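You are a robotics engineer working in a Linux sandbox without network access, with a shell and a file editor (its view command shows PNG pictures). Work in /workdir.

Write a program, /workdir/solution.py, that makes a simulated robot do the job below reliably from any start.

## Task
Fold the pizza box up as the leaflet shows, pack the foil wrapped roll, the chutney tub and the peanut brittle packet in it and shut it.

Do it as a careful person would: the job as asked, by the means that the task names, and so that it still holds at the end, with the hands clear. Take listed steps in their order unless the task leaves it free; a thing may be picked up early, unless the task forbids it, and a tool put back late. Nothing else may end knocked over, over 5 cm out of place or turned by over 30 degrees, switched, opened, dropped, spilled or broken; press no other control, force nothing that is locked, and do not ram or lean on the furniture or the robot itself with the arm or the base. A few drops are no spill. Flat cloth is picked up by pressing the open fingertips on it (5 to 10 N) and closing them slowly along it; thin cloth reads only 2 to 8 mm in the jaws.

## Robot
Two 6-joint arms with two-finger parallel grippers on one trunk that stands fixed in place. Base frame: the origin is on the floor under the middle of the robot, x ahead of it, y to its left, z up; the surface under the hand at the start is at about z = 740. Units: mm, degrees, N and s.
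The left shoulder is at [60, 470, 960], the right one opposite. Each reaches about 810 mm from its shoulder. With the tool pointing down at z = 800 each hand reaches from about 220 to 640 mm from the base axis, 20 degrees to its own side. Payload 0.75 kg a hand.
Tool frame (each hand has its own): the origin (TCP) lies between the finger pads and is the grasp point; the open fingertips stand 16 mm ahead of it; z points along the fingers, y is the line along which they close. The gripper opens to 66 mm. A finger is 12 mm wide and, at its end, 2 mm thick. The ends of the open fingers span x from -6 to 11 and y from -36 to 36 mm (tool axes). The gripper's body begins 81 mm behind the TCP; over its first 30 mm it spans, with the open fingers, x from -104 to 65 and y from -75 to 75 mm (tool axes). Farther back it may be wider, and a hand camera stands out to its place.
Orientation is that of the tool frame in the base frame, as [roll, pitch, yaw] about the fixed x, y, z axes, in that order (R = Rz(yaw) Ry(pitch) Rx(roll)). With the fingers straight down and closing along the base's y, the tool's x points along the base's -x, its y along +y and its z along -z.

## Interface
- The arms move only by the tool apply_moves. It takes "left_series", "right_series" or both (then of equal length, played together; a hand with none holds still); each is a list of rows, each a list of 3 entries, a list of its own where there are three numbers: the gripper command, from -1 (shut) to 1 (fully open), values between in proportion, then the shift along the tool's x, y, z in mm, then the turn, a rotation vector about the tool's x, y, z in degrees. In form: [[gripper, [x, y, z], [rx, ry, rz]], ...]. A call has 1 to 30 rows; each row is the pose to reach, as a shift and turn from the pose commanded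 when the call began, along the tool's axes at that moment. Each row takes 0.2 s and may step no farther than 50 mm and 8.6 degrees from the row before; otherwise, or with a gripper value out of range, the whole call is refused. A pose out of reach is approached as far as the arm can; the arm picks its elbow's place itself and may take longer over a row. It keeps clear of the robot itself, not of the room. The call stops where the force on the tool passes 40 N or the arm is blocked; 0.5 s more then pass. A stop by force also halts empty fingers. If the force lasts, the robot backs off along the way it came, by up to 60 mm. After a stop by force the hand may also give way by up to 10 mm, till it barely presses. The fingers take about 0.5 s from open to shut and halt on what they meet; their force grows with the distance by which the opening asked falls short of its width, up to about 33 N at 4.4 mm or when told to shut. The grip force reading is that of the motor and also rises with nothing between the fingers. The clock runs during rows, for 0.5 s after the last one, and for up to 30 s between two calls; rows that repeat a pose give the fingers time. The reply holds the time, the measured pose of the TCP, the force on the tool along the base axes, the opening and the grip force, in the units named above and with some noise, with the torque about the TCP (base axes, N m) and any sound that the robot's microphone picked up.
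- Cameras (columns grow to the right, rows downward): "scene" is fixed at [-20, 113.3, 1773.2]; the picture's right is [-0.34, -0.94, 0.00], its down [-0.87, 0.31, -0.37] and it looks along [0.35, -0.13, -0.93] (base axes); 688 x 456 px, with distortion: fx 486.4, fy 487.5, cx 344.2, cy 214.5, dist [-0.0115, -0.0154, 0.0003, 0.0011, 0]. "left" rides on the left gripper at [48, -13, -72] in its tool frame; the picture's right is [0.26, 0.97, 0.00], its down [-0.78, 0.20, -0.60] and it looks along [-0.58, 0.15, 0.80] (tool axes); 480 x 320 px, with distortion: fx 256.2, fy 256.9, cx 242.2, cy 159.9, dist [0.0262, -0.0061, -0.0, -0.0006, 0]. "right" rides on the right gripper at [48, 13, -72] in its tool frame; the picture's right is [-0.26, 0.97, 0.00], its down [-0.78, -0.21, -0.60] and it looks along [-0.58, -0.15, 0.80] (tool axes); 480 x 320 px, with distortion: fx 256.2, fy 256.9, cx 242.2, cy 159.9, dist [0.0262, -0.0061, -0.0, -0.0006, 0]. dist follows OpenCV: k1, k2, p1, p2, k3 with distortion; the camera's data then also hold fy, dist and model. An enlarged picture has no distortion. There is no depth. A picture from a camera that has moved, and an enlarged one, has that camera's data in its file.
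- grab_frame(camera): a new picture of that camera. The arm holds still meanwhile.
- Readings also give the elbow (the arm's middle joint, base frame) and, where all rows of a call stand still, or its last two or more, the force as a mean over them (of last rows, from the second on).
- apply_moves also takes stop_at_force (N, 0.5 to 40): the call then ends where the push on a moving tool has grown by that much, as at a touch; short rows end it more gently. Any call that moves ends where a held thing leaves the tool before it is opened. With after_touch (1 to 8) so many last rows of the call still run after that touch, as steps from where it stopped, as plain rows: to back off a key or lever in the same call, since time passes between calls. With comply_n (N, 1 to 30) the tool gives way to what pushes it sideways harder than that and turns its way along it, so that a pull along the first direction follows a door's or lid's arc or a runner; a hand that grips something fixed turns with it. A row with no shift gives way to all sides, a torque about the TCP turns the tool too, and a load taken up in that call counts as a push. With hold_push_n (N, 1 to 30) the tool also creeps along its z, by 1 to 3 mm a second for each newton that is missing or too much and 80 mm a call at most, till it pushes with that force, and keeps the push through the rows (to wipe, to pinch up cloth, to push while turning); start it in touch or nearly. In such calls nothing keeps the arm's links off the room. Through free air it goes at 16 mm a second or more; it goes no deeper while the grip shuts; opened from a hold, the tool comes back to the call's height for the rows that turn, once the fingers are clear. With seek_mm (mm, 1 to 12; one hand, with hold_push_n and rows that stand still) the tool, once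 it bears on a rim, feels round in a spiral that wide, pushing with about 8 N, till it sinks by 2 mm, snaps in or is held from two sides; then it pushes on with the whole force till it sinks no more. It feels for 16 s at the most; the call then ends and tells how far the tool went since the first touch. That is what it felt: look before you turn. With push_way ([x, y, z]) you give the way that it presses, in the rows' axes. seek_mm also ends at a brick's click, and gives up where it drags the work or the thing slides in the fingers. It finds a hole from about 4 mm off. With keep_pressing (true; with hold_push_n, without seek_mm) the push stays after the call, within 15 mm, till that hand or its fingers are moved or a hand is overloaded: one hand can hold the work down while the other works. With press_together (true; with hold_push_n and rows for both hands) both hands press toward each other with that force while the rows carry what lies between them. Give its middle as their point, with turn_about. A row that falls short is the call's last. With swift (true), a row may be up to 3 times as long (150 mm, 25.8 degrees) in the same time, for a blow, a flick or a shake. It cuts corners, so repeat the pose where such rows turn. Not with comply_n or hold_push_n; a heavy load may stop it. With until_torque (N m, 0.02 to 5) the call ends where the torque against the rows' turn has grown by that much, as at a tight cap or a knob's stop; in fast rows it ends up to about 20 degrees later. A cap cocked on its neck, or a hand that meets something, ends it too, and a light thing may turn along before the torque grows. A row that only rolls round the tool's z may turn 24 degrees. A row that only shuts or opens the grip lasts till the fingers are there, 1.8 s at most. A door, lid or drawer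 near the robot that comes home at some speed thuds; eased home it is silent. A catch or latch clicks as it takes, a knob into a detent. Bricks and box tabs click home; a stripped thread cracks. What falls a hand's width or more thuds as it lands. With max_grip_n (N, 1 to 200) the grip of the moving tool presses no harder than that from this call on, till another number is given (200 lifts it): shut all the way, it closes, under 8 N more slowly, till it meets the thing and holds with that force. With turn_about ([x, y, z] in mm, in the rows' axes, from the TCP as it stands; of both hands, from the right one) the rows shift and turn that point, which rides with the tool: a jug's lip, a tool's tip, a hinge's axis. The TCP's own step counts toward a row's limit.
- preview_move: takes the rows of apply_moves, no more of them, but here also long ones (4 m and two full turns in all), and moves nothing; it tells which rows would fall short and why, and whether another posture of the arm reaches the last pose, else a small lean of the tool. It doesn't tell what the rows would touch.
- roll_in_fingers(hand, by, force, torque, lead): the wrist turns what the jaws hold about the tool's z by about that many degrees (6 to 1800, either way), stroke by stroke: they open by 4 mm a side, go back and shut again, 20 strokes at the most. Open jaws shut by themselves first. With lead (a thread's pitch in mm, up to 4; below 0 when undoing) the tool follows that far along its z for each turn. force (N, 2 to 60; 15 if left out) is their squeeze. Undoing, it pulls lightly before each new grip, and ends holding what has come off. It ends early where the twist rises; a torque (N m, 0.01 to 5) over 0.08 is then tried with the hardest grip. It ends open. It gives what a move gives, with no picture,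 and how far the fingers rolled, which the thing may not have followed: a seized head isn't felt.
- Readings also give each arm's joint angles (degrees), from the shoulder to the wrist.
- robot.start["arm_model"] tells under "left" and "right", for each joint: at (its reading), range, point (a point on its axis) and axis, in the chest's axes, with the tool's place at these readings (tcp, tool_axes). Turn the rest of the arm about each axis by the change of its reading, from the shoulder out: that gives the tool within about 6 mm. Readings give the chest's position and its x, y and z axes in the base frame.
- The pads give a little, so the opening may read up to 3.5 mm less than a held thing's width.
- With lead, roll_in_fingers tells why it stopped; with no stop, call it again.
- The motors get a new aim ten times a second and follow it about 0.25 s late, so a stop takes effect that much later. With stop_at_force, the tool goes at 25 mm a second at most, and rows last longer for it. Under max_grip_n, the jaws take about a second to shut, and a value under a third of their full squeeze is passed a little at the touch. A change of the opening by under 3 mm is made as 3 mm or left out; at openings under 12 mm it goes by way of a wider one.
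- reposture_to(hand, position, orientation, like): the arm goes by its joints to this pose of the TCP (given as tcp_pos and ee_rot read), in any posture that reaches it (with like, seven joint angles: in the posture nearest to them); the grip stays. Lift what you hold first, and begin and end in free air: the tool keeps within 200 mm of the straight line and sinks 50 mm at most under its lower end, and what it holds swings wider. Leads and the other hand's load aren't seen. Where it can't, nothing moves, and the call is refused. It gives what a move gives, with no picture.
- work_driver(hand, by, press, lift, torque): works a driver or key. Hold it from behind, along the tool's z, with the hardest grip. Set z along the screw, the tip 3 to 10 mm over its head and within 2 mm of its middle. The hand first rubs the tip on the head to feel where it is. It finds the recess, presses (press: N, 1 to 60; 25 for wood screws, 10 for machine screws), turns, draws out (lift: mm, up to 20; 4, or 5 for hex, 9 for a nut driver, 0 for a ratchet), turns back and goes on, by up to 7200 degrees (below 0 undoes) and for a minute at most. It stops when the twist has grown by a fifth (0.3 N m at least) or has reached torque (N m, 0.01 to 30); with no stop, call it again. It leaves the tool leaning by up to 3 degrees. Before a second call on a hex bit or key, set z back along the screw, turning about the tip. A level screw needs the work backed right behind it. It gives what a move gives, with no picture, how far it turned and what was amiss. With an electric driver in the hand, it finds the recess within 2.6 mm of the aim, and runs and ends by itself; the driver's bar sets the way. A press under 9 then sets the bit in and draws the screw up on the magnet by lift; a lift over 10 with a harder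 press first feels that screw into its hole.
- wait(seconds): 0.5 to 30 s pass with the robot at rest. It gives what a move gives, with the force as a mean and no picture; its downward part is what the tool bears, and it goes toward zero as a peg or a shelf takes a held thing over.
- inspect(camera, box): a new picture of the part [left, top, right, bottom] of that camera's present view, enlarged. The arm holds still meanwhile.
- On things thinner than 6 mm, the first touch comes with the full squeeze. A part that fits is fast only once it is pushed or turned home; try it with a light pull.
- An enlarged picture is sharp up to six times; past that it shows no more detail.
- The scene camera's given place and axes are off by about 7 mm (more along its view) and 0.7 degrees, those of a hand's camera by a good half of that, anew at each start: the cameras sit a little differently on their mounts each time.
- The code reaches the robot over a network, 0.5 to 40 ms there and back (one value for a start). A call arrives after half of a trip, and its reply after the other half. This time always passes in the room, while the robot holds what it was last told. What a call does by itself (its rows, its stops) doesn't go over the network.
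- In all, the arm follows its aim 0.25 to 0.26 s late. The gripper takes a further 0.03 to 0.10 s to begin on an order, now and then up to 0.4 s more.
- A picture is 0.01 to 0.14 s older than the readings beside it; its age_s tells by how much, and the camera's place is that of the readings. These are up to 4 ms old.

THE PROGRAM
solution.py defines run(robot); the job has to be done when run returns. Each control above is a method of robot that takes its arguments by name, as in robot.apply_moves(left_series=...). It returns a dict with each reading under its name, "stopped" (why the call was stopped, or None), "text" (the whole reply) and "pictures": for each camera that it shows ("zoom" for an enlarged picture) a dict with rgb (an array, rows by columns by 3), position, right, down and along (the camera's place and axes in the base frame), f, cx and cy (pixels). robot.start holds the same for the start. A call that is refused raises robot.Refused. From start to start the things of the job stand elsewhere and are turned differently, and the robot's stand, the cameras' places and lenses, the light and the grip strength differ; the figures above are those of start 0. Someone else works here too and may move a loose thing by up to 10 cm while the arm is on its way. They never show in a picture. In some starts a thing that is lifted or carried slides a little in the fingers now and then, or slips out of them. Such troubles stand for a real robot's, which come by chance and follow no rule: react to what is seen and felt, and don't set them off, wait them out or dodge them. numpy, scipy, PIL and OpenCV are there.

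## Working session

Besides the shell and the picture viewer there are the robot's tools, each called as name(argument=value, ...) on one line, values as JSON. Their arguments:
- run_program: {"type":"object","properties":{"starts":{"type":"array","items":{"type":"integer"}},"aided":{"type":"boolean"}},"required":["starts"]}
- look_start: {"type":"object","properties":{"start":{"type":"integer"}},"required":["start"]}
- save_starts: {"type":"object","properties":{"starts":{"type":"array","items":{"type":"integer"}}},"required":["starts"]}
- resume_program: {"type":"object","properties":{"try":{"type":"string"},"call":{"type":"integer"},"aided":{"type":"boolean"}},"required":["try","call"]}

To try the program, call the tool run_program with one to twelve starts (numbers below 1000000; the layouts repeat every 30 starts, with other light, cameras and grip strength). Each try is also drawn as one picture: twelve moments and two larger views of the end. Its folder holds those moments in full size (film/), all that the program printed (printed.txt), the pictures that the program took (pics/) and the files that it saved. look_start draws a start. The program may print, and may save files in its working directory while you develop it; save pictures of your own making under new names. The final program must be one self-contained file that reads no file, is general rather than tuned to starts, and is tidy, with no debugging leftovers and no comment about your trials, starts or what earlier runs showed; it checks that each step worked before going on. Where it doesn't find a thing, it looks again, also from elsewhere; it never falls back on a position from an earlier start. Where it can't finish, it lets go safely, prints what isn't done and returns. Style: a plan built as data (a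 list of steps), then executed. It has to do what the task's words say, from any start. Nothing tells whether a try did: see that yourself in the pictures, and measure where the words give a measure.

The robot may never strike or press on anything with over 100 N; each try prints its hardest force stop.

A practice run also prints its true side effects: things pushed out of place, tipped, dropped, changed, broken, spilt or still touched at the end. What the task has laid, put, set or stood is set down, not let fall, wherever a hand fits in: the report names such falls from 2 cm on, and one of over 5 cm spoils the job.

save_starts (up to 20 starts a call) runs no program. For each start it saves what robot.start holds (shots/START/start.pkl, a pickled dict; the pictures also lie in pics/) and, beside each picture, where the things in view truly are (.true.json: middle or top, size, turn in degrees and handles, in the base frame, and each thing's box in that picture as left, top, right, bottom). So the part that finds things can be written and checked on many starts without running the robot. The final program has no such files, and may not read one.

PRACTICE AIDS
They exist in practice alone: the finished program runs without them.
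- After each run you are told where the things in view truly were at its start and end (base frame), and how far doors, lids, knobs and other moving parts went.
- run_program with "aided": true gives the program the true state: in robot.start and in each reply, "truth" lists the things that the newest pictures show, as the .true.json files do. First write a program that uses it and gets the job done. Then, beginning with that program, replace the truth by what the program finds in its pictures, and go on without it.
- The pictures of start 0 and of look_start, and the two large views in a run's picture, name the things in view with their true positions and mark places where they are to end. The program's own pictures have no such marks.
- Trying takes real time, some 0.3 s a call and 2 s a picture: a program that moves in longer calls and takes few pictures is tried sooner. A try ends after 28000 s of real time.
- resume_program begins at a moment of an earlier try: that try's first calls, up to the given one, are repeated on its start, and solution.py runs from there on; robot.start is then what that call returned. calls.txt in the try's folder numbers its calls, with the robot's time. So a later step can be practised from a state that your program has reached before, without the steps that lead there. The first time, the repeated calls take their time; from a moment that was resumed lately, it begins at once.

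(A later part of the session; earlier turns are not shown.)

View /workdir/tmp/m0.png

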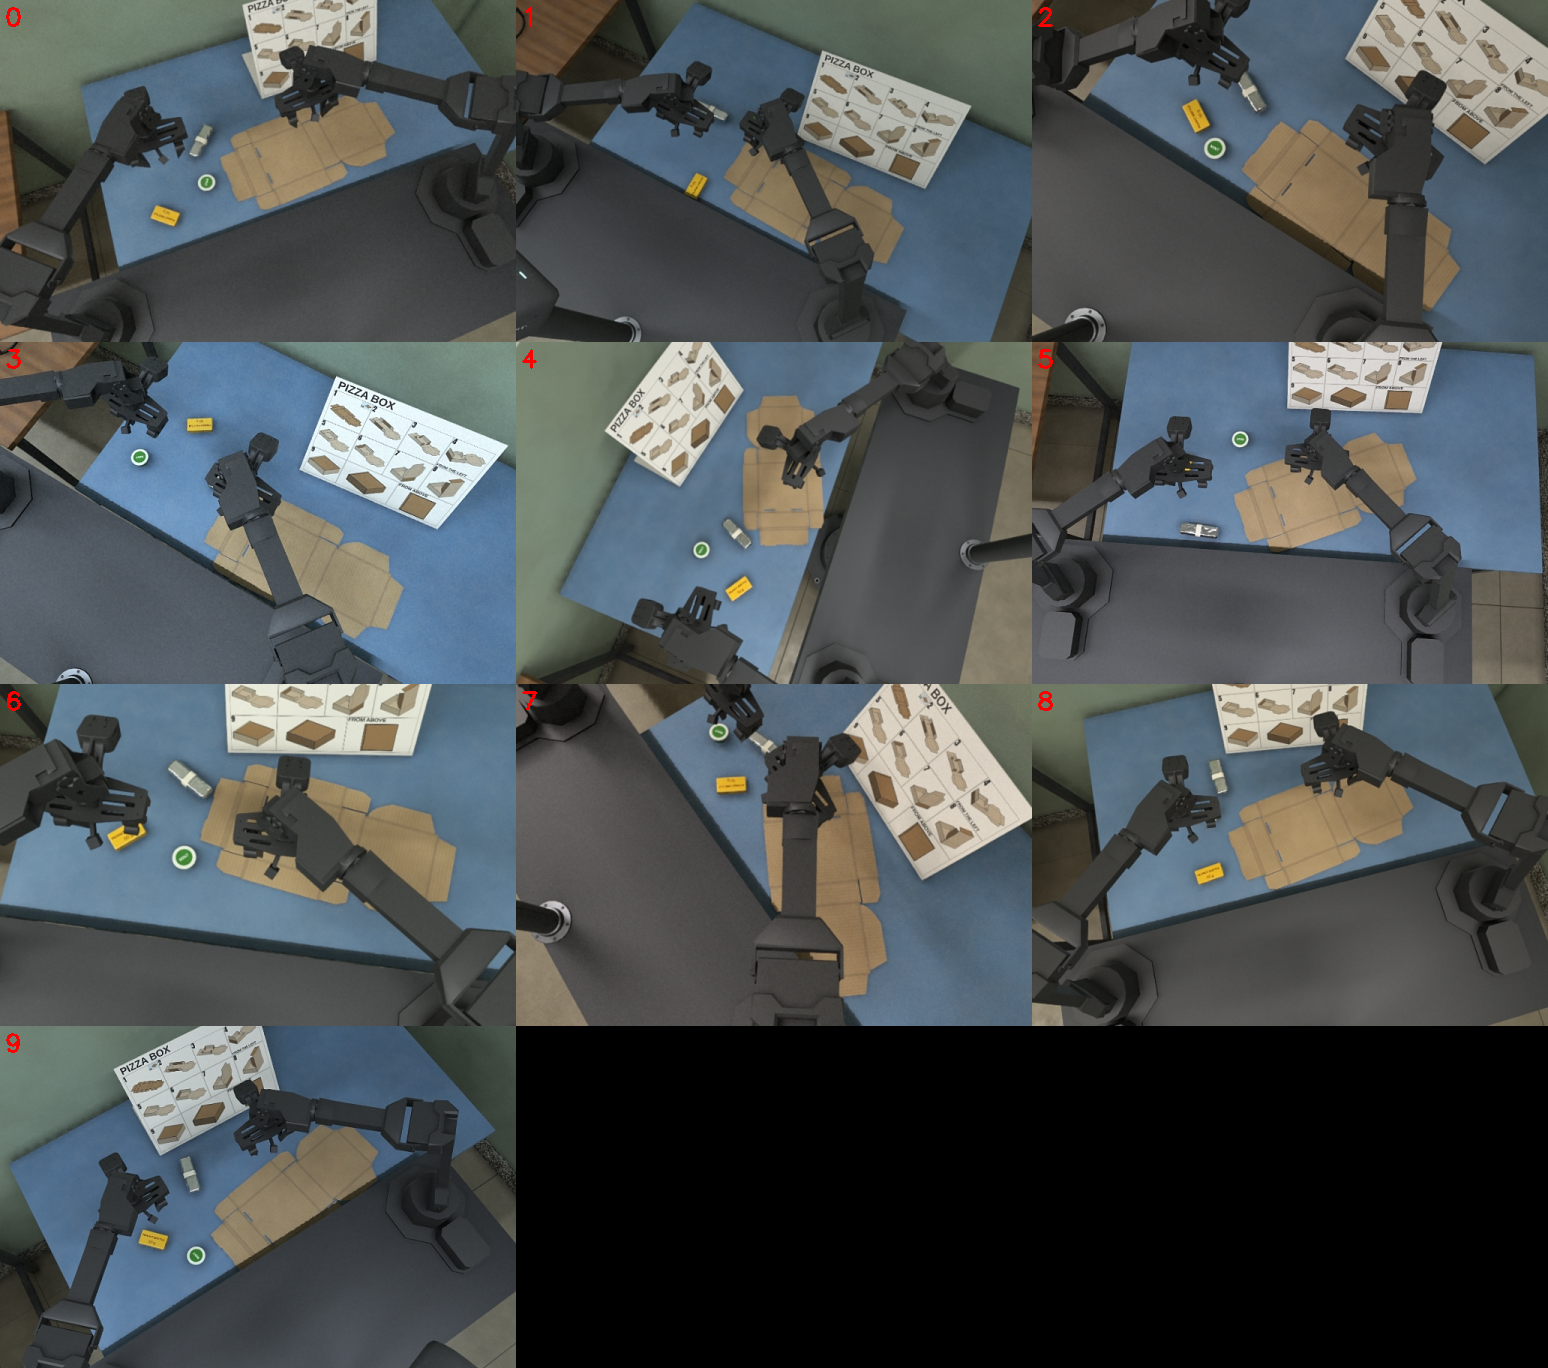

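View /workdir/tmp/m1.png

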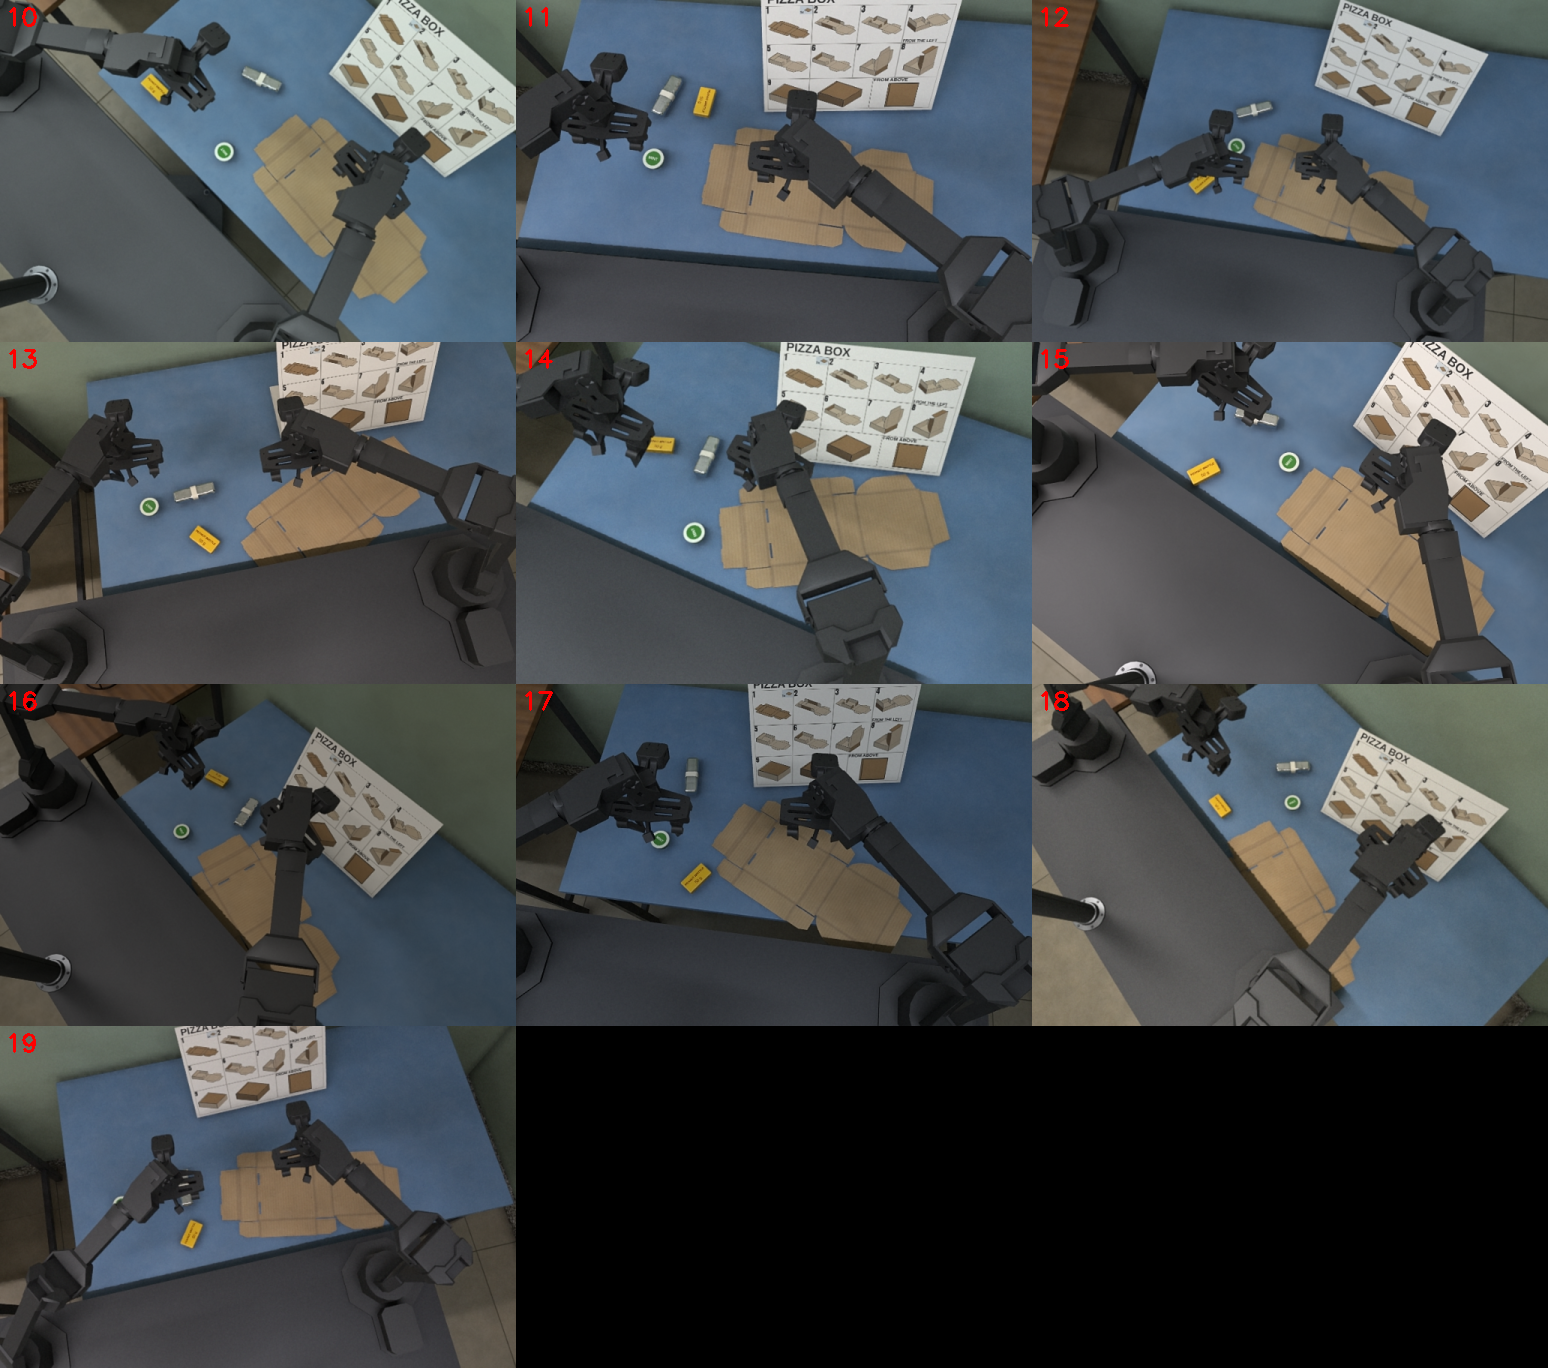

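View /workdir/tmp/m2.png

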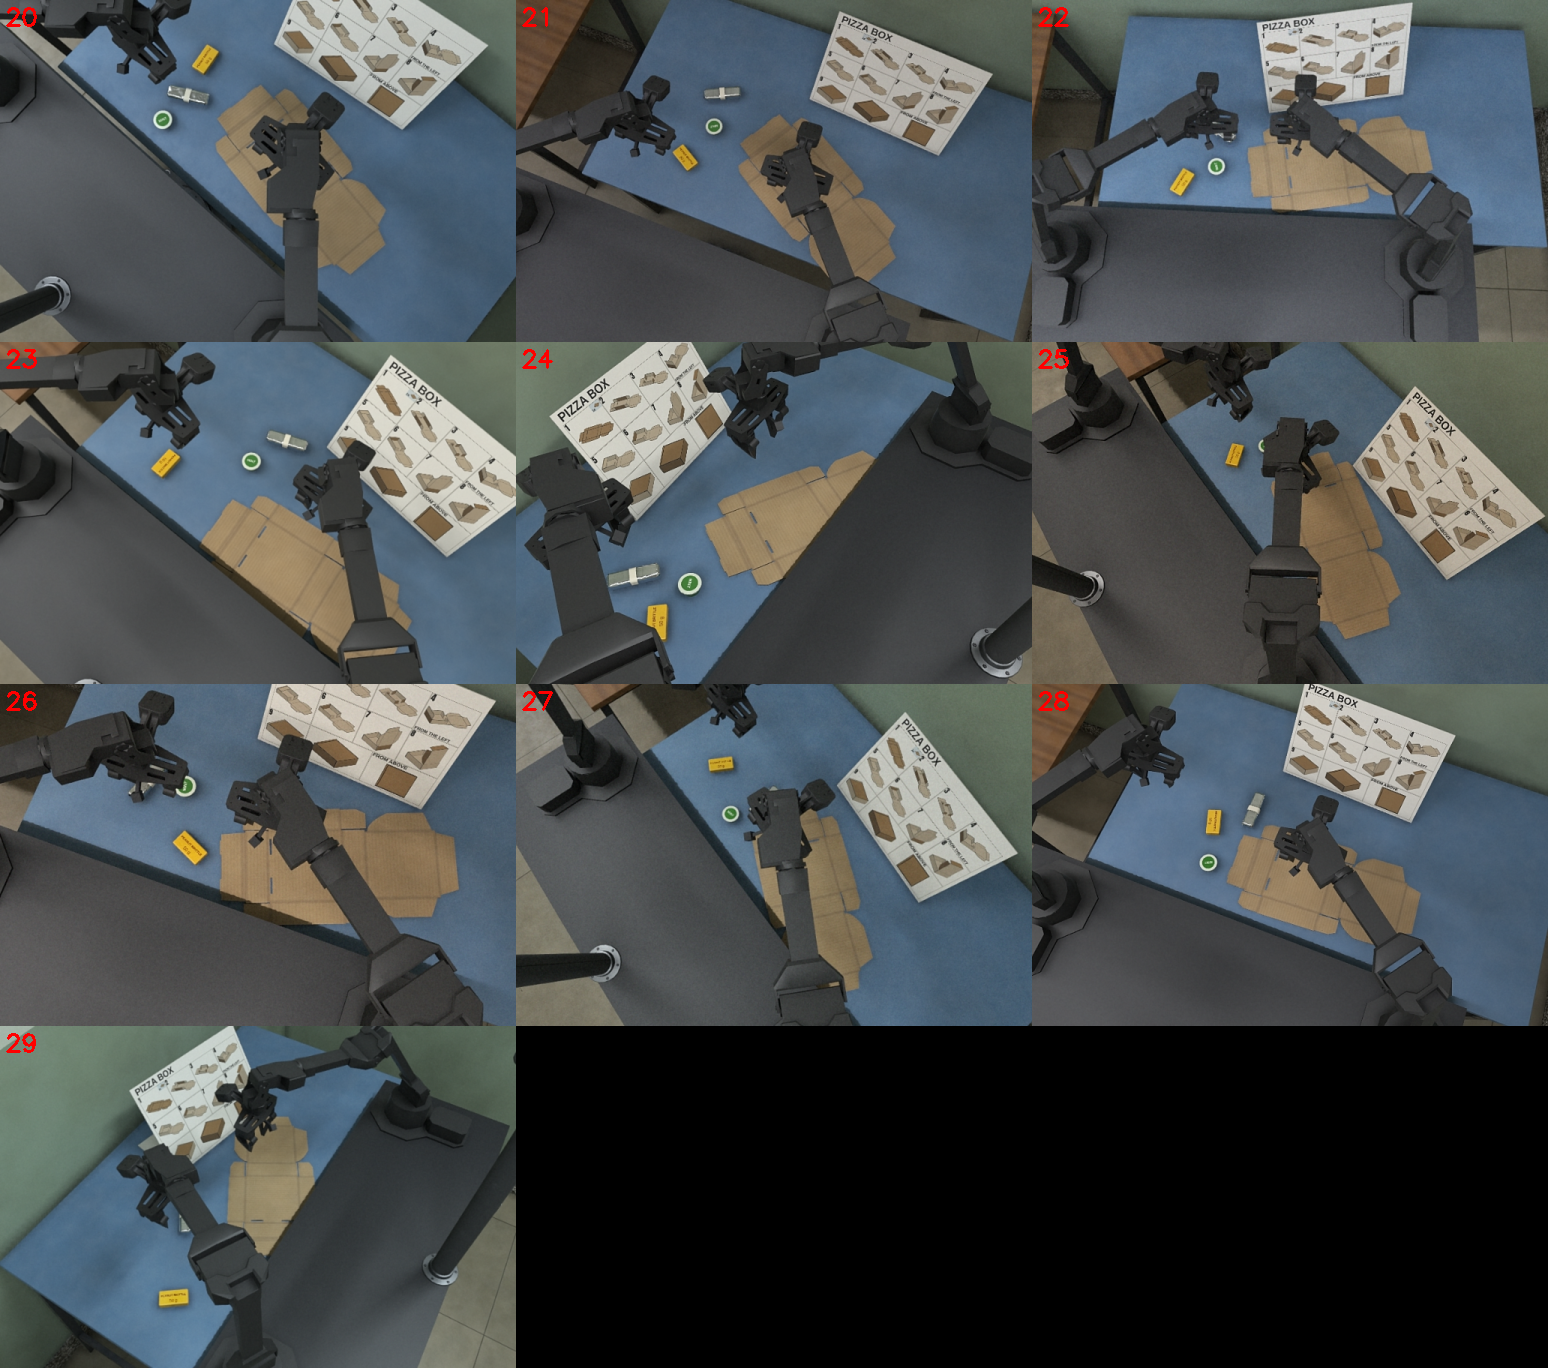

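```bash
cd /workdir; cat > solution.py <<'EOF'
import numpy as np, pickle
from scipy.spatial.transform import Rotation as Rot
def run(robot):
    r=robot.start
    print(r.get('truth'))
    print([m for m in dir(robot) if not m.startswith('_')])
    def rows(hand,tgt,n):
        p=np.array(r[hand+'_tcp_pos']); R=Rot.from_euler('xyz',r[hand+'_ee_rot'],degrees=True).as_matrix()
        d=R.T@(np.array(tgt)-p)
        return [[1,list(d*(i+1)/n),[0,0,0]] for i in range(n)]
    o=robot.apply_moves(left_series=rows('left',[350,450,1050],15),right_series=rows('right',[420,-650,1050],15))
    print(o['text']); print(o.keys(), o['pictures'].keys())
    o=robot.grab_frame(camera='scene')
    print(o['text'])
    for box in ([340,0,620,190],[345,10,480,100],[470,20,610,110],[345,70,480,160],[460,90,600,185],[260,150,590,350],[265,190,415,330],[430,160,590,330]):
        o=robot.inspect(camera='scene',box=box)
        print({k:(v if k!='rgb' else v.shape) for k,v in o['pictures']['zoom'].items()})
    print(o['text'])
EOF
```

```text
(no output)
```

run_program(starts=[14], aided=true)

```text
start 14: the program ran to its end; ended at 4 s after 10 calls; force stops 0; side effects: none; picture: runs/003_start14/film.png
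truly, at the start (base frame, mm): pizza box middle [409.0, -250.0, 741.0], turned -150.0 degrees; foil wrapped roll middle [494.0, 48.0, 752.0], turned -174.0 degrees; pizza box inside top [410.0, -251.0, 743.0], turned -150.0 degrees; chutney tub middle [293.0, -22.0, 752.0], turned 48.0 degrees; peanut brittle packet middle [476.0, 177.0, 749.0], turned -72.0 degrees; pizza box front wall middle [354.0, -152.0, 741.0], turned to -0.0 degrees (shut 90.0, open 0.0); pizza box wall top middle [340.0, -127.0, 741.0], turned to -0.0 degrees (shut 90.0, open 0.0); pizza box inner wall middle [325.0, -102.0, 741.0], turned to -0.0 degrees (shut 90.0, open 0.0); pizza box right front ear middle [261.0, -205.0, 741.0], turned to -0.0 degrees (shut 90.0, open 0.0); pizza box left front ear middle [447.0, -99.0, 741.0], turned to -0.0 degrees (shut 90.0, open 0.0); pizza box right side middle [316.0, -303.0, 741.0], turned to -0.0 degrees (shut 90.0, open 0.0); pizza box left side middle [503.0, -197.0, 741.0], turned to -0.0 degrees (shut 90.0, open 0.0); pizza box back wall middle [465.0, -347.0, 741.0], turned to -0.0 degrees (shut 90.0, open 0.0); pizza box right back ear middle [372.0, -400.0, 741.0], turned to 0.0 degrees (shut 90.0, open 0.0); pizza box left back ear middle [558.0, -294.0, 741.0], turned to 0.0 degrees (shut 90.0, open 0.0); leaflet middle [712.0, -281.0, 873.0], turned -74.0 degrees
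truly, at the end (base frame, mm): pizza box middle [409.0, -250.0, 741.0], turned -150.0 degrees; foil wrapped roll middle [494.0, 48.0, 752.0], turned -174.0 degrees; pizza box inside top [410.0, -251.0, 743.0], turned -150.0 degrees; chutney tub middle [293.0, -22.0, 752.0], turned 48.0 degrees; peanut brittle packet middle [476.0, 177.0, 749.0], turned -72.0 degrees; pizza box right lid wing middle [436.0, -491.0, 741.0], turned to 0.0 degrees (shut 90.0, open 0.0); pizza box lid flap middle [569.0, -529.0, 741.0], turned to 0.0 degrees (shut 90.0, open 0.0); pizza box lid middle [518.0, -440.0, 741.0], turned to 0.0 degrees (shut 90.0, open 0.0); pizza box right back ear middle [372.0, -400.0, 741.0], turned to 0.0 degrees (shut 90.0, open 0.0); pizza box back wall middle [465.0, -347.0, 741.0], turned to -0.0 degrees (shut 90.0, open 0.0); pizza box left lid wing middle [604.0, -395.0, 741.0], turned to 0.0 degrees (shut 90.0, open 0.0)
truly, parts that move: pizza box front wall turns from 90 (shut) to 0 (open) degrees: -0 at the start, -0 to -0 on the way, -0 at the end; pizza box wall top turns from 90 (shut) to 0 (open) degrees: -0 at the start, -0 to -0 on the way, -0 at the end; pizza box inner wall turns from 90 (shut) to 0 (open) degrees: -0 at the start, -0 to -0 on the way, -0 at the end; pizza box right front ear turns from 90 (shut) to 0 (open) degrees: -0 at the start, -0 to -0 on the way, -0 at the end; pizza box left front ear turns from 90 (shut) to 0 (open) degrees: -0 at the start, -0 to -0 on the way, -0 at the end; pizza box right side turns from 90 (shut) to 0 (open) degrees: -0 at the start, -0 to -0 on the way, -0 at the end; pizza box left side turns from 90 (shut) to 0 (open) degrees: -0 at the start, -0 to -0 on the way, -0 at the end; pizza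 box back wall turns from 90 (shut) to 0 (open) degrees: -0 at the start, -0 to -0 on the way, -0 at the end
eft_grip_width', 'left_grip_force', 'left_joint angles', 'left_elbow', 'right_tcp_pos', 'right_ee_rot', 'right_contact_force', 'right_wrist_torque', 'right_grip_width', 'right_grip_force', 'right_joint angles', 'right_elbow', "left joints allow a turn about the tool's z of", "right joints allow a turn about the tool's z of", 'chest position', 'chest axes', 'truth', 'pictures']) dict_keys([])
taken
{'position': array([  19.4, -366. , 1801.1]), 'right': array([ 0.404 , -0.9148,  0.    ]), 'down': array([-0.8314, -0.3671, -0.4172]), 'along': array([ 0.3816,  0.1685, -0.9088]), 'f': 1509.3, 'cx': 20.6, 'cy': 510.2, 'age_s': 0.019, 'rgb': (452, 688, 3)}
{'position': array([  19.4, -366. , 1801.1]), 'right': array([ 0.404 , -0.9148,  0.    ]), 'down': array([-0.8314, -0.3671, -0.4172]), 'along': array([ 0.3816,  0.1685, -0.9088]), 'f': 3192.2, 'cx': 0.9, 'cy': 1026.3, 'age_s': 0.025, 'rgb': (452, 688, 3)}
{'position': array([  19.4, -366. , 1801.1]), 'right': array([ 0.404 , -0.9148,  0.    ]), 'down': array([-0.8314, -0.3671, -0.4172]), 'along': array([ 0.3816,  0.1685, -0.9088]), 'f': 3109.0, 'cx': -615.5, 'cy': 957.5, 'age_s': 0.022, 'rgb': (452, 688, 3)}
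{'position': array([  19.4, -366. , 1801.1]), 'right': array([ 0.404 , -0.9148,  0.    ]), 'down': array([-0.8314, -0.3671, -0.4172]), 'along': array([ 0.3816,  0.1685, -0.9088]), 'f': 3198.3, 'cx': 0.2, 'cy': 725.9, 'age_s': 0.019, 'rgb': (452, 688, 3)}
{'position': array([  19.4, -366. , 1801.1]), 'right': array([ 0.404 , -0.9148,  0.    ]), 'down': array([-0.8314, -0.3671, -0.4172]), 'along': array([ 0.3816,  0.1685, -0.9088]), 'f': 3024.0, 'cx': -540.9, 'cy': 592.3, 'age_s': 0.049, 'rgb': (452, 688, 3)}
{'position': array([  19.4, -366. , 1801.1]), 'right': array([ 0.404 , -0.9148,  0.    ]), 'down': array([-0.8314, -0.3671, -0.4172]), 'along': array([ 0.3816,  0.1685, -0.9088]), 'f': 1323.7, 'cx': 175.4, 'cy': 152.2, 'age_s': 0.022, 'rgb': (452, 688, 3)}
{'position': array([  19.4, -366. , 1801.1]), 'right': array([ 0.404 , -0.9148,  0.    ]), 'down': array([-0.8314, -0.3671, -0.4172]), 'along': array([ 0.3816,  0.1685, -0.9088]), 'f': 2057.7, 'cx': 357.6, 'cy': 79.0, 'age_s': 0.019, 'rgb': (452, 688, 3)}
{'position': array([  19.4, -366. , 1801.1]), 'right': array([ 0.404 , -0.9148,  0.    ]), 'down': array([-0.8314, -0.3671, -0.4172]), 'along': array([ 0.3816,  0.1685, -0.9088]), 'f': 1692.6, 'cx': -97.8, 'cy': 145.0, 'age_s': 0.049, 'rgb': (452, 688, 3)}
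2.66 times; it has an f, cx and cy of its own
```

```bash
cd /workdir; ls -R runs | head -70; cat runs/003_start14/calls.txt; cut -c1-1500 runs/003_start14/printed.txt | sed -n 2,30p
```

```text
runs:
003_start14

runs/003_start14:
calls.txt
film
film.png
pics
printed.txt
solution.py

runs/003_start14/film:
00_0s.png
01_0s.png
02_0s.png
03_4s.png
04_4s.png
05_4s.png
06_4s.png
07_4s.png
08_4s.png
09_4s.png
10_4s.png
11_4s.png

runs/003_start14/pics:
000_left.json
000_left.png
000_right.json
000_right.png
000_scene.json
000_scene.png
002_scene.json
002_scene.png
003_zoom.json
003_zoom.png
004_zoom.json
004_zoom.png
005_zoom.json
005_zoom.png
006_zoom.json
006_zoom.png
007_zoom.json
007_zoom.png
008_zoom.json
008_zoom.png
009_zoom.json
009_zoom.png
010_zoom.json
010_zoom.png
1 3.5 s apply_moves
2 3.6 s grab_frame
3 3.6 s inspect
4 3.6 s inspect
5 3.7 s inspect
6 3.7 s inspect
7 3.7 s inspect
8 3.8 s inspect
9 3.8 s inspect
10 3.8 s inspect
['Refused', 'start']
time_s: 3.5
left_tcp_pos: [350.3, 450.7, 1047.3]
left_ee_rot: [-179.9, -0.9, 179.9]
left_contact_force: [4.6, -0.4, 4.0]
left_wrist_torque: [-0.05, 0.39, 0.03]
left_grip_width: 66.1
left_grip_force: 0.1
left_joint angles: [3.7, -12.2, 0.0, 105.9, 0.1, 87.3, 3.6]
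left_elbow: [55.0, 470.0, 1266.0]
right_tcp_pos: [416.2, -647.1, 1046.3]
right_ee_rot: [179.5, -0.9, -180.0]
right_contact_force: [-9.4, 5.2, -4.4]
right_wrist_torque: [-0.16, -0.16, -0.03]
right_grip_width: 66.1
right_grip_force: 0.2
right_joint angles: [-26.5, 8.2, 0.0, 82.3, 0.0, 90.6, -26.5]
right_elbow: [151.0, -515.0, 1249.0]
left joints allow a turn about the tool's z of: [170.0, -170.0]
right joints allow a turn about the tool's z of: [200.0, -140.0]
chest position: [0.0, -0.1, 960.0]
chest axes: [[1.0, 0.0, 0.0], [0.0, 1.0, 0.0], [0.0, 0.0, 1.0]]
dict_keys(['stopped', 'text', 'time_s', 'left_tcp_pos', 'left_ee_rot', 'left_contact_force', 'left_wrist_torque', 'left_grip_width', 'left_grip_force', 'left_joint angles', 'left_elbow', 'right_tcp_pos', 'right_ee_rot', 'right_contact_force', 'right_wrist_torque', 'right_grip_width', 'right_grip_force', 'right_joint angles', 'right_elbow', "left joints allow a turn about the tool's z of", "right joints allow a turn about the tool's z of", 'chest position', 'chest axes', 'truth', 'pictures']) dict_keys([])
taken
{'position': array([  19.4, -366. , 1801.1]), 'right': array([ 0.404 , -0.9148,  0.    ]), 'down': array([-0.8314, -0.3671, -0.4172]), 'along': array([ 0.3816,  0.1685, -0.9088]), 'f': 1509.3, 'cx': 20.6, 'cy': 510.2, 'age_s': 0.019, 'rgb': (452, 688, 3)}
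{'position': array([  19.4, -366. , 1801.1]), 'right': array([ 0.404 , -0.9148,  0.    ]), 'down': array([-0.8314, -0.3671, -0.4172]), 'along': array([ 0.3816,  0.1685, -0.9088]), 'f': 3192.2, 'cx': 0.9, 'cy': 1026.3, 'age_s': 0.025, 'rgb': (452, 688, 3)}
{'position': array([  19.4, -366. , 1801.1]), 'right': array([ 0.404 , -0.9148,  0.    ]), 'down': array([-0.8314, -0.3671, -0.4172]), 'along': array([ 0.3816,  0.1685, -0.9088]), 'f': 3109.0, 'cx': -615.5, 'cy': 957.5, 'age_s': 0.022, 'rgb': (452, 688, 3)}
{'position': array([  19.4, -366. , 1801.1]), 'right': array([ 0.404 , -0.9148,  0.    ]), 'down': array([-0.8314, -0.3671, -0.4172]), 'along': array([ 0.3816,  0.1685, -0.9088]), 'f': 3198.3, 'cx': 0.2, 'cy': 725.9, 'age_s': 0.019, 'rgb': (452, 688, 3)}
{'position': array([  19.4, -366. , 1801.1]), 'right': array([ 0.404 , -0.9148,  0.    ]), 'down': array([-0.8314, -0.3671, -0.4172]), 'along': array([ 0.3816,  0.1685, -0.9088]), 'f': 3024.0, 'cx': -540.9, 'cy': 592.3, 'age_s': 0.049, 'rgb': (452, 688, 3)}
```

View /workdir/runs/003_start14/film.png

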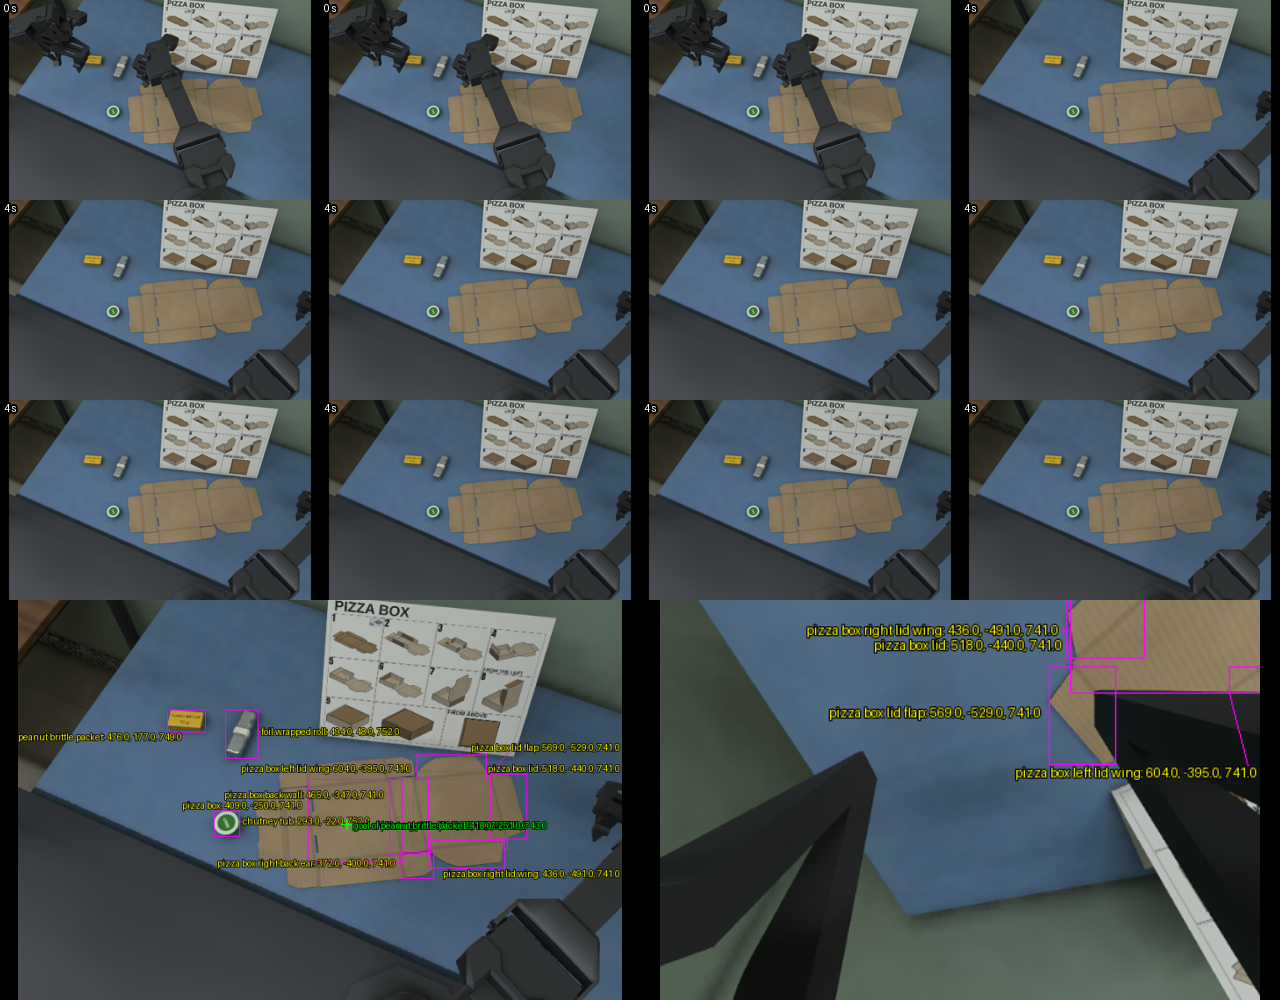

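```bash
cd /workdir; python3 -c "
import cv2, numpy as np
p='runs/003_start14/pics/'
a=[cv2.imread(p+f'{i:03d}_zoom.png') for i in (4,5,6,7)]
cv2.imwrite('tmp/a.png',np.vstack([np.hstack(a[:2]),np.hstack(a[2:])]))
a=[cv2.imread(p+f'{i:03d}_zoom.png') for i in (3,8,9,10)]
cv2.imwrite('tmp/b.png',np.vstack([np.hstack(a[:2]),np.hstack(a[2:])]))
"
```

```text
(no output)
```

View /workdir/tmp/a.png

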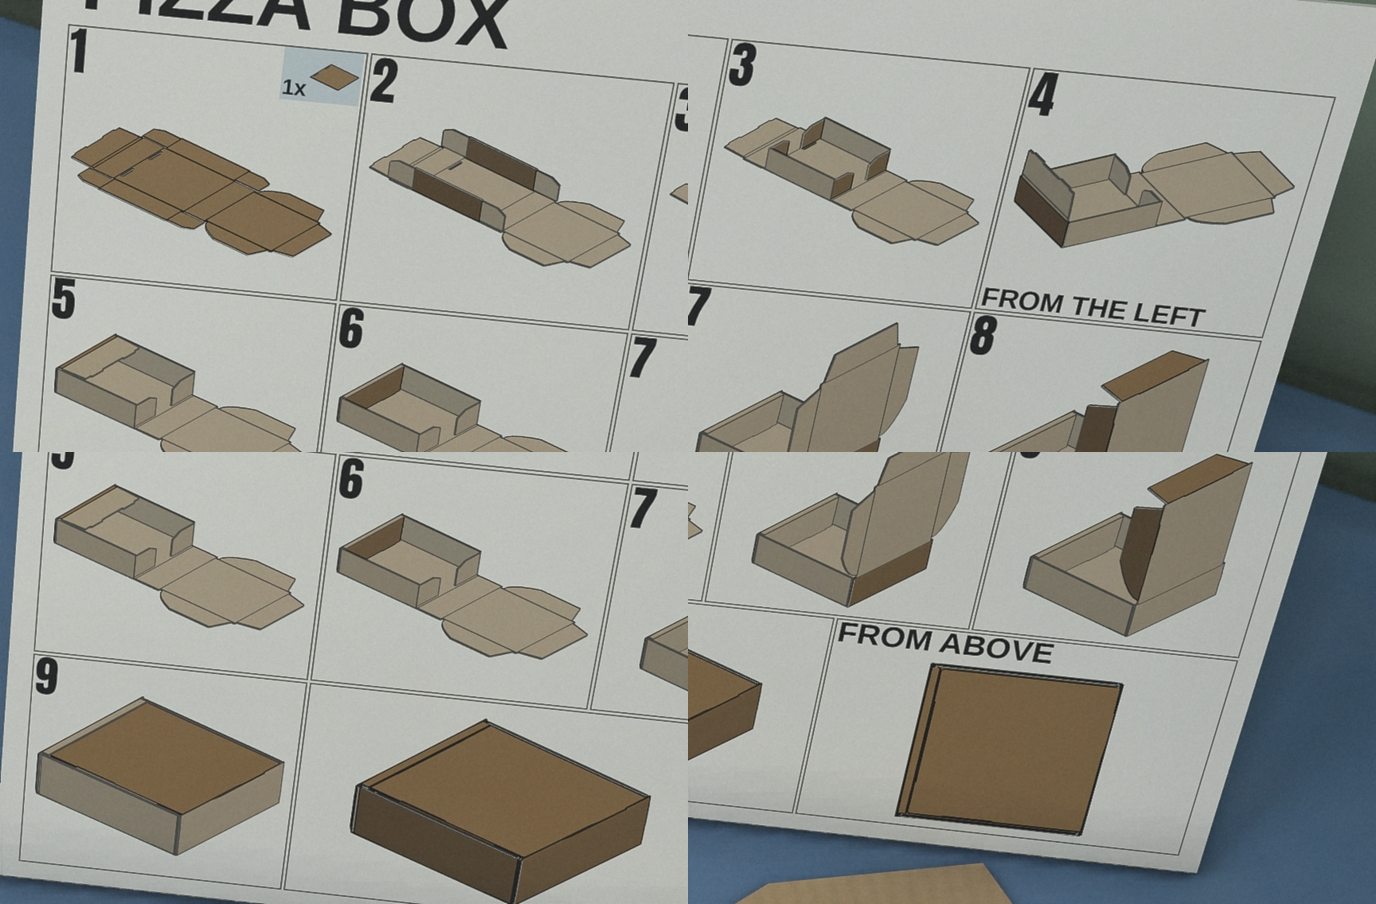

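View /workdir/tmp/b.png

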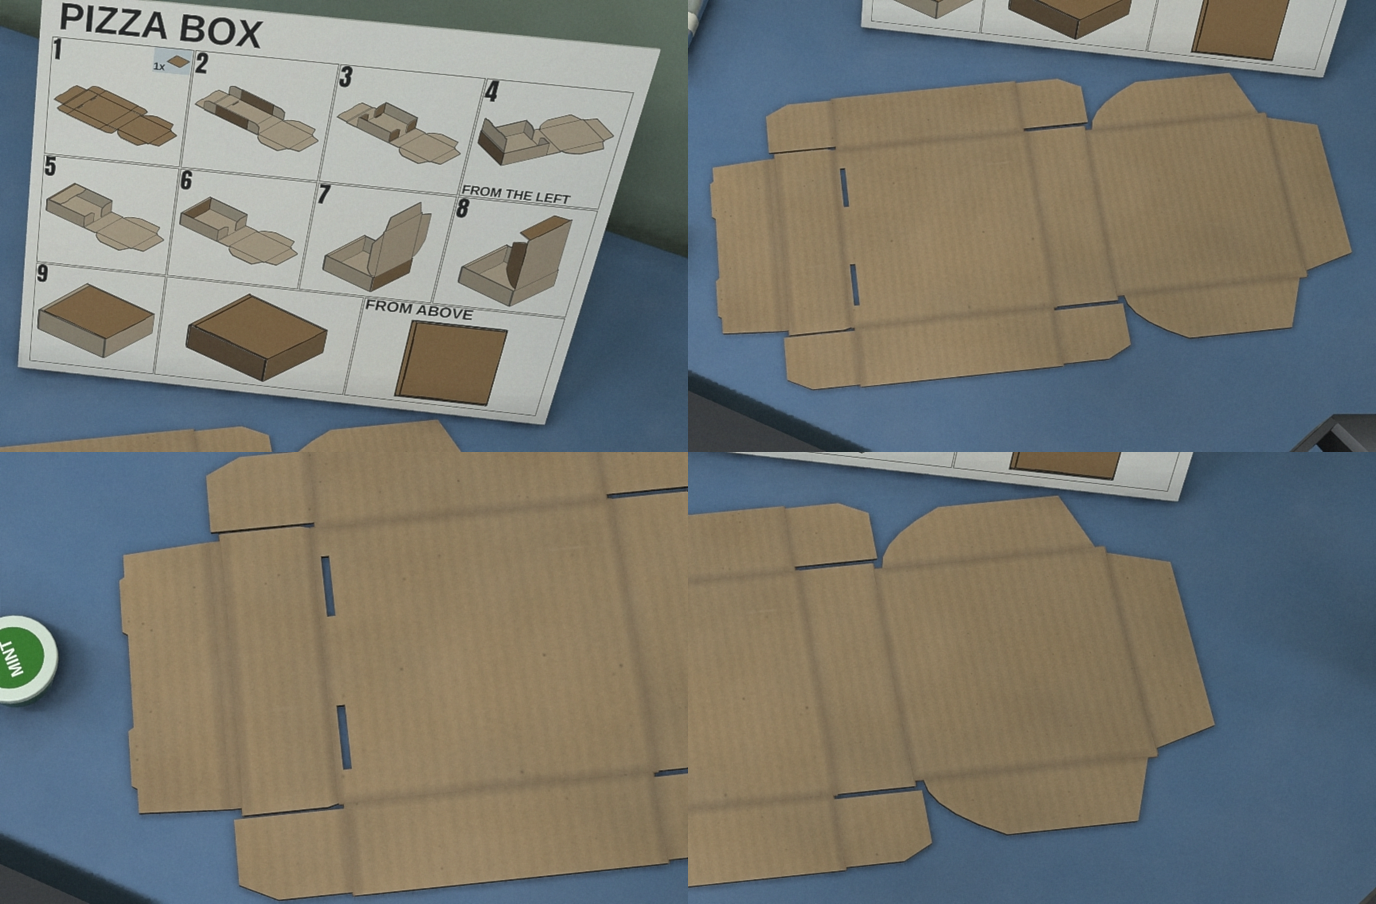

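```bash
cd /workdir; cat > tmp/geo.py <<'EOF'
import json, glob, numpy as np, collections
acc=collections.defaultdict(list)
for s in range(30):
    T={}
    for c in ('scene','left','right'):
        for o in json.load(open(f'shots/{s}/pics/000_{c}.true.json'))['things']: T[o['name']]=o
    b=T['pizza box']; c=np.array(b['centre'])
    th=np.radians(b['yaw']-180)
    if 'pizza box inner wall' in T and 'pizza box lid' in T:
        d=np.array(T['pizza box inner wall']['centre'])-np.array(T['pizza box lid']['centre']); th=np.arctan2(-d[0],d[1])
    R=np.array([[np.cos(th),-np.sin(th),0],[np.sin(th),np.cos(th),0],[0,0,1]])
    for n,o in T.items():
        if 'pivot' in o:
            acc[n].append(np.r_[R.T@(np.array(o['pivot'])-c),R.T@(np.array(o['centre'])-c),R.T@np.array(o['axis'])])
        if n=='pizza box inside': acc[n].append(R.T@(np.array(o['top'])-c))
    print(s,[n for n in T if 'pizza' not in n], T.get('leaflet',{}).get('centre'), round(np.degrees(th),1)) if s in (0,29) else 0
np.set_printoptions(precision=2,suppress=True,linewidth=200)
for n,a in acc.items(): print(n,len(a),np.mean(a,0))
EOF
python3 tmp/geo.py
cat > tmp/rect.py <<'EOF'
import json,cv2,numpy as np
p='runs/003_start14/pics/'
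def rect(name,c,th,xr,yr,s,z=742.5):
    cam=json.load(open(p+name+'.json')); im=cv2.imread(p+name+'.png')
    Y,X=np.meshgrid(np.arange(yr[1],yr[0],-1/s),np.arange(xr[1],xr[0],-1/s))
    P=np.stack([c[0]+X*np.cos(th)-Y*np.sin(th),c[1]+X*np.sin(th)+Y*np.cos(th),z+0*X],-1)-cam['position']
    w=P@cam['along']; u=P@cam['right']/w*cam['f']+cam['cx']; v=P@cam['down']/w*cam['f']+cam['cy']
    return cv2.remap(im,u.astype('f'),v.astype('f'),cv2.INTER_CUBIC)
a=rect('008_zoom',[409,-250],np.radians(30),[-160,160],[-380,230],2.5)
cv2.imwrite('tmp/a.png',a)
EOF
python3 tmp/rect.py
```

```text
0 ['foil wrapped roll', 'chutney tub', 'peanut brittle packet'] None 3.0
29 ['foil wrapped roll', 'peanut brittle packet'] None 30.6
pizza box inside 30 [ 0.03 -1.64  2.  ]
pizza box right side 29 [ -81.51   -0.08    0.   -107.2    -0.05    0.     -0.      1.      0.  ]
pizza box back wall 30 [   0.14  -86.51    0.      0.09 -112.36    0.     -1.     -0.      0.  ]
pizza box right back ear 26 [-107.59  -83.19    0.   -106.84 -111.87    0.     -1.     -0.      0.  ]
pizza box left side 30 [ 81.46   0.11   0.   107.2    0.09   0.     0.    -1.     0.  ]
pizza box front wall 30 [ -0.05  86.48   0.     0.   112.22   0.     1.     0.     0.  ]
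pizza box inner wall 28 [ -0.08 144.33   0.    -0.16 169.6    0.     1.     0.     0.  ]
pizza box right front ear 25 [-107.93   83.14    0.   -107.17  112.4     0.      1.      0.      0.  ]
pizza box left back ear 30 [ 107.83  -83.15    0.    107.16 -111.83    0.     -1.     -0.      0.  ]
pizza box wall top 30 [ -0.06 137.59   0.     0.03 141.16   0.     1.     0.     0.  ]
pizza box left front ear 28 [107.74  83.26   0.   106.89 112.55   0.     1.     0.     0.  ]
pizza box lid 20 [   0.08 -137.73    0.     -0.03 -219.44    0.     -1.      0.      0.  ]
pizza box left lid wing 12 [  77.15 -219.51    0.     96.92 -222.69    0.      0.     -1.      0.  ]
pizza box right lid wing 7 [ -76.68 -219.33    0.    -96.45 -222.74    0.     -0.      1.      0.  ]
```

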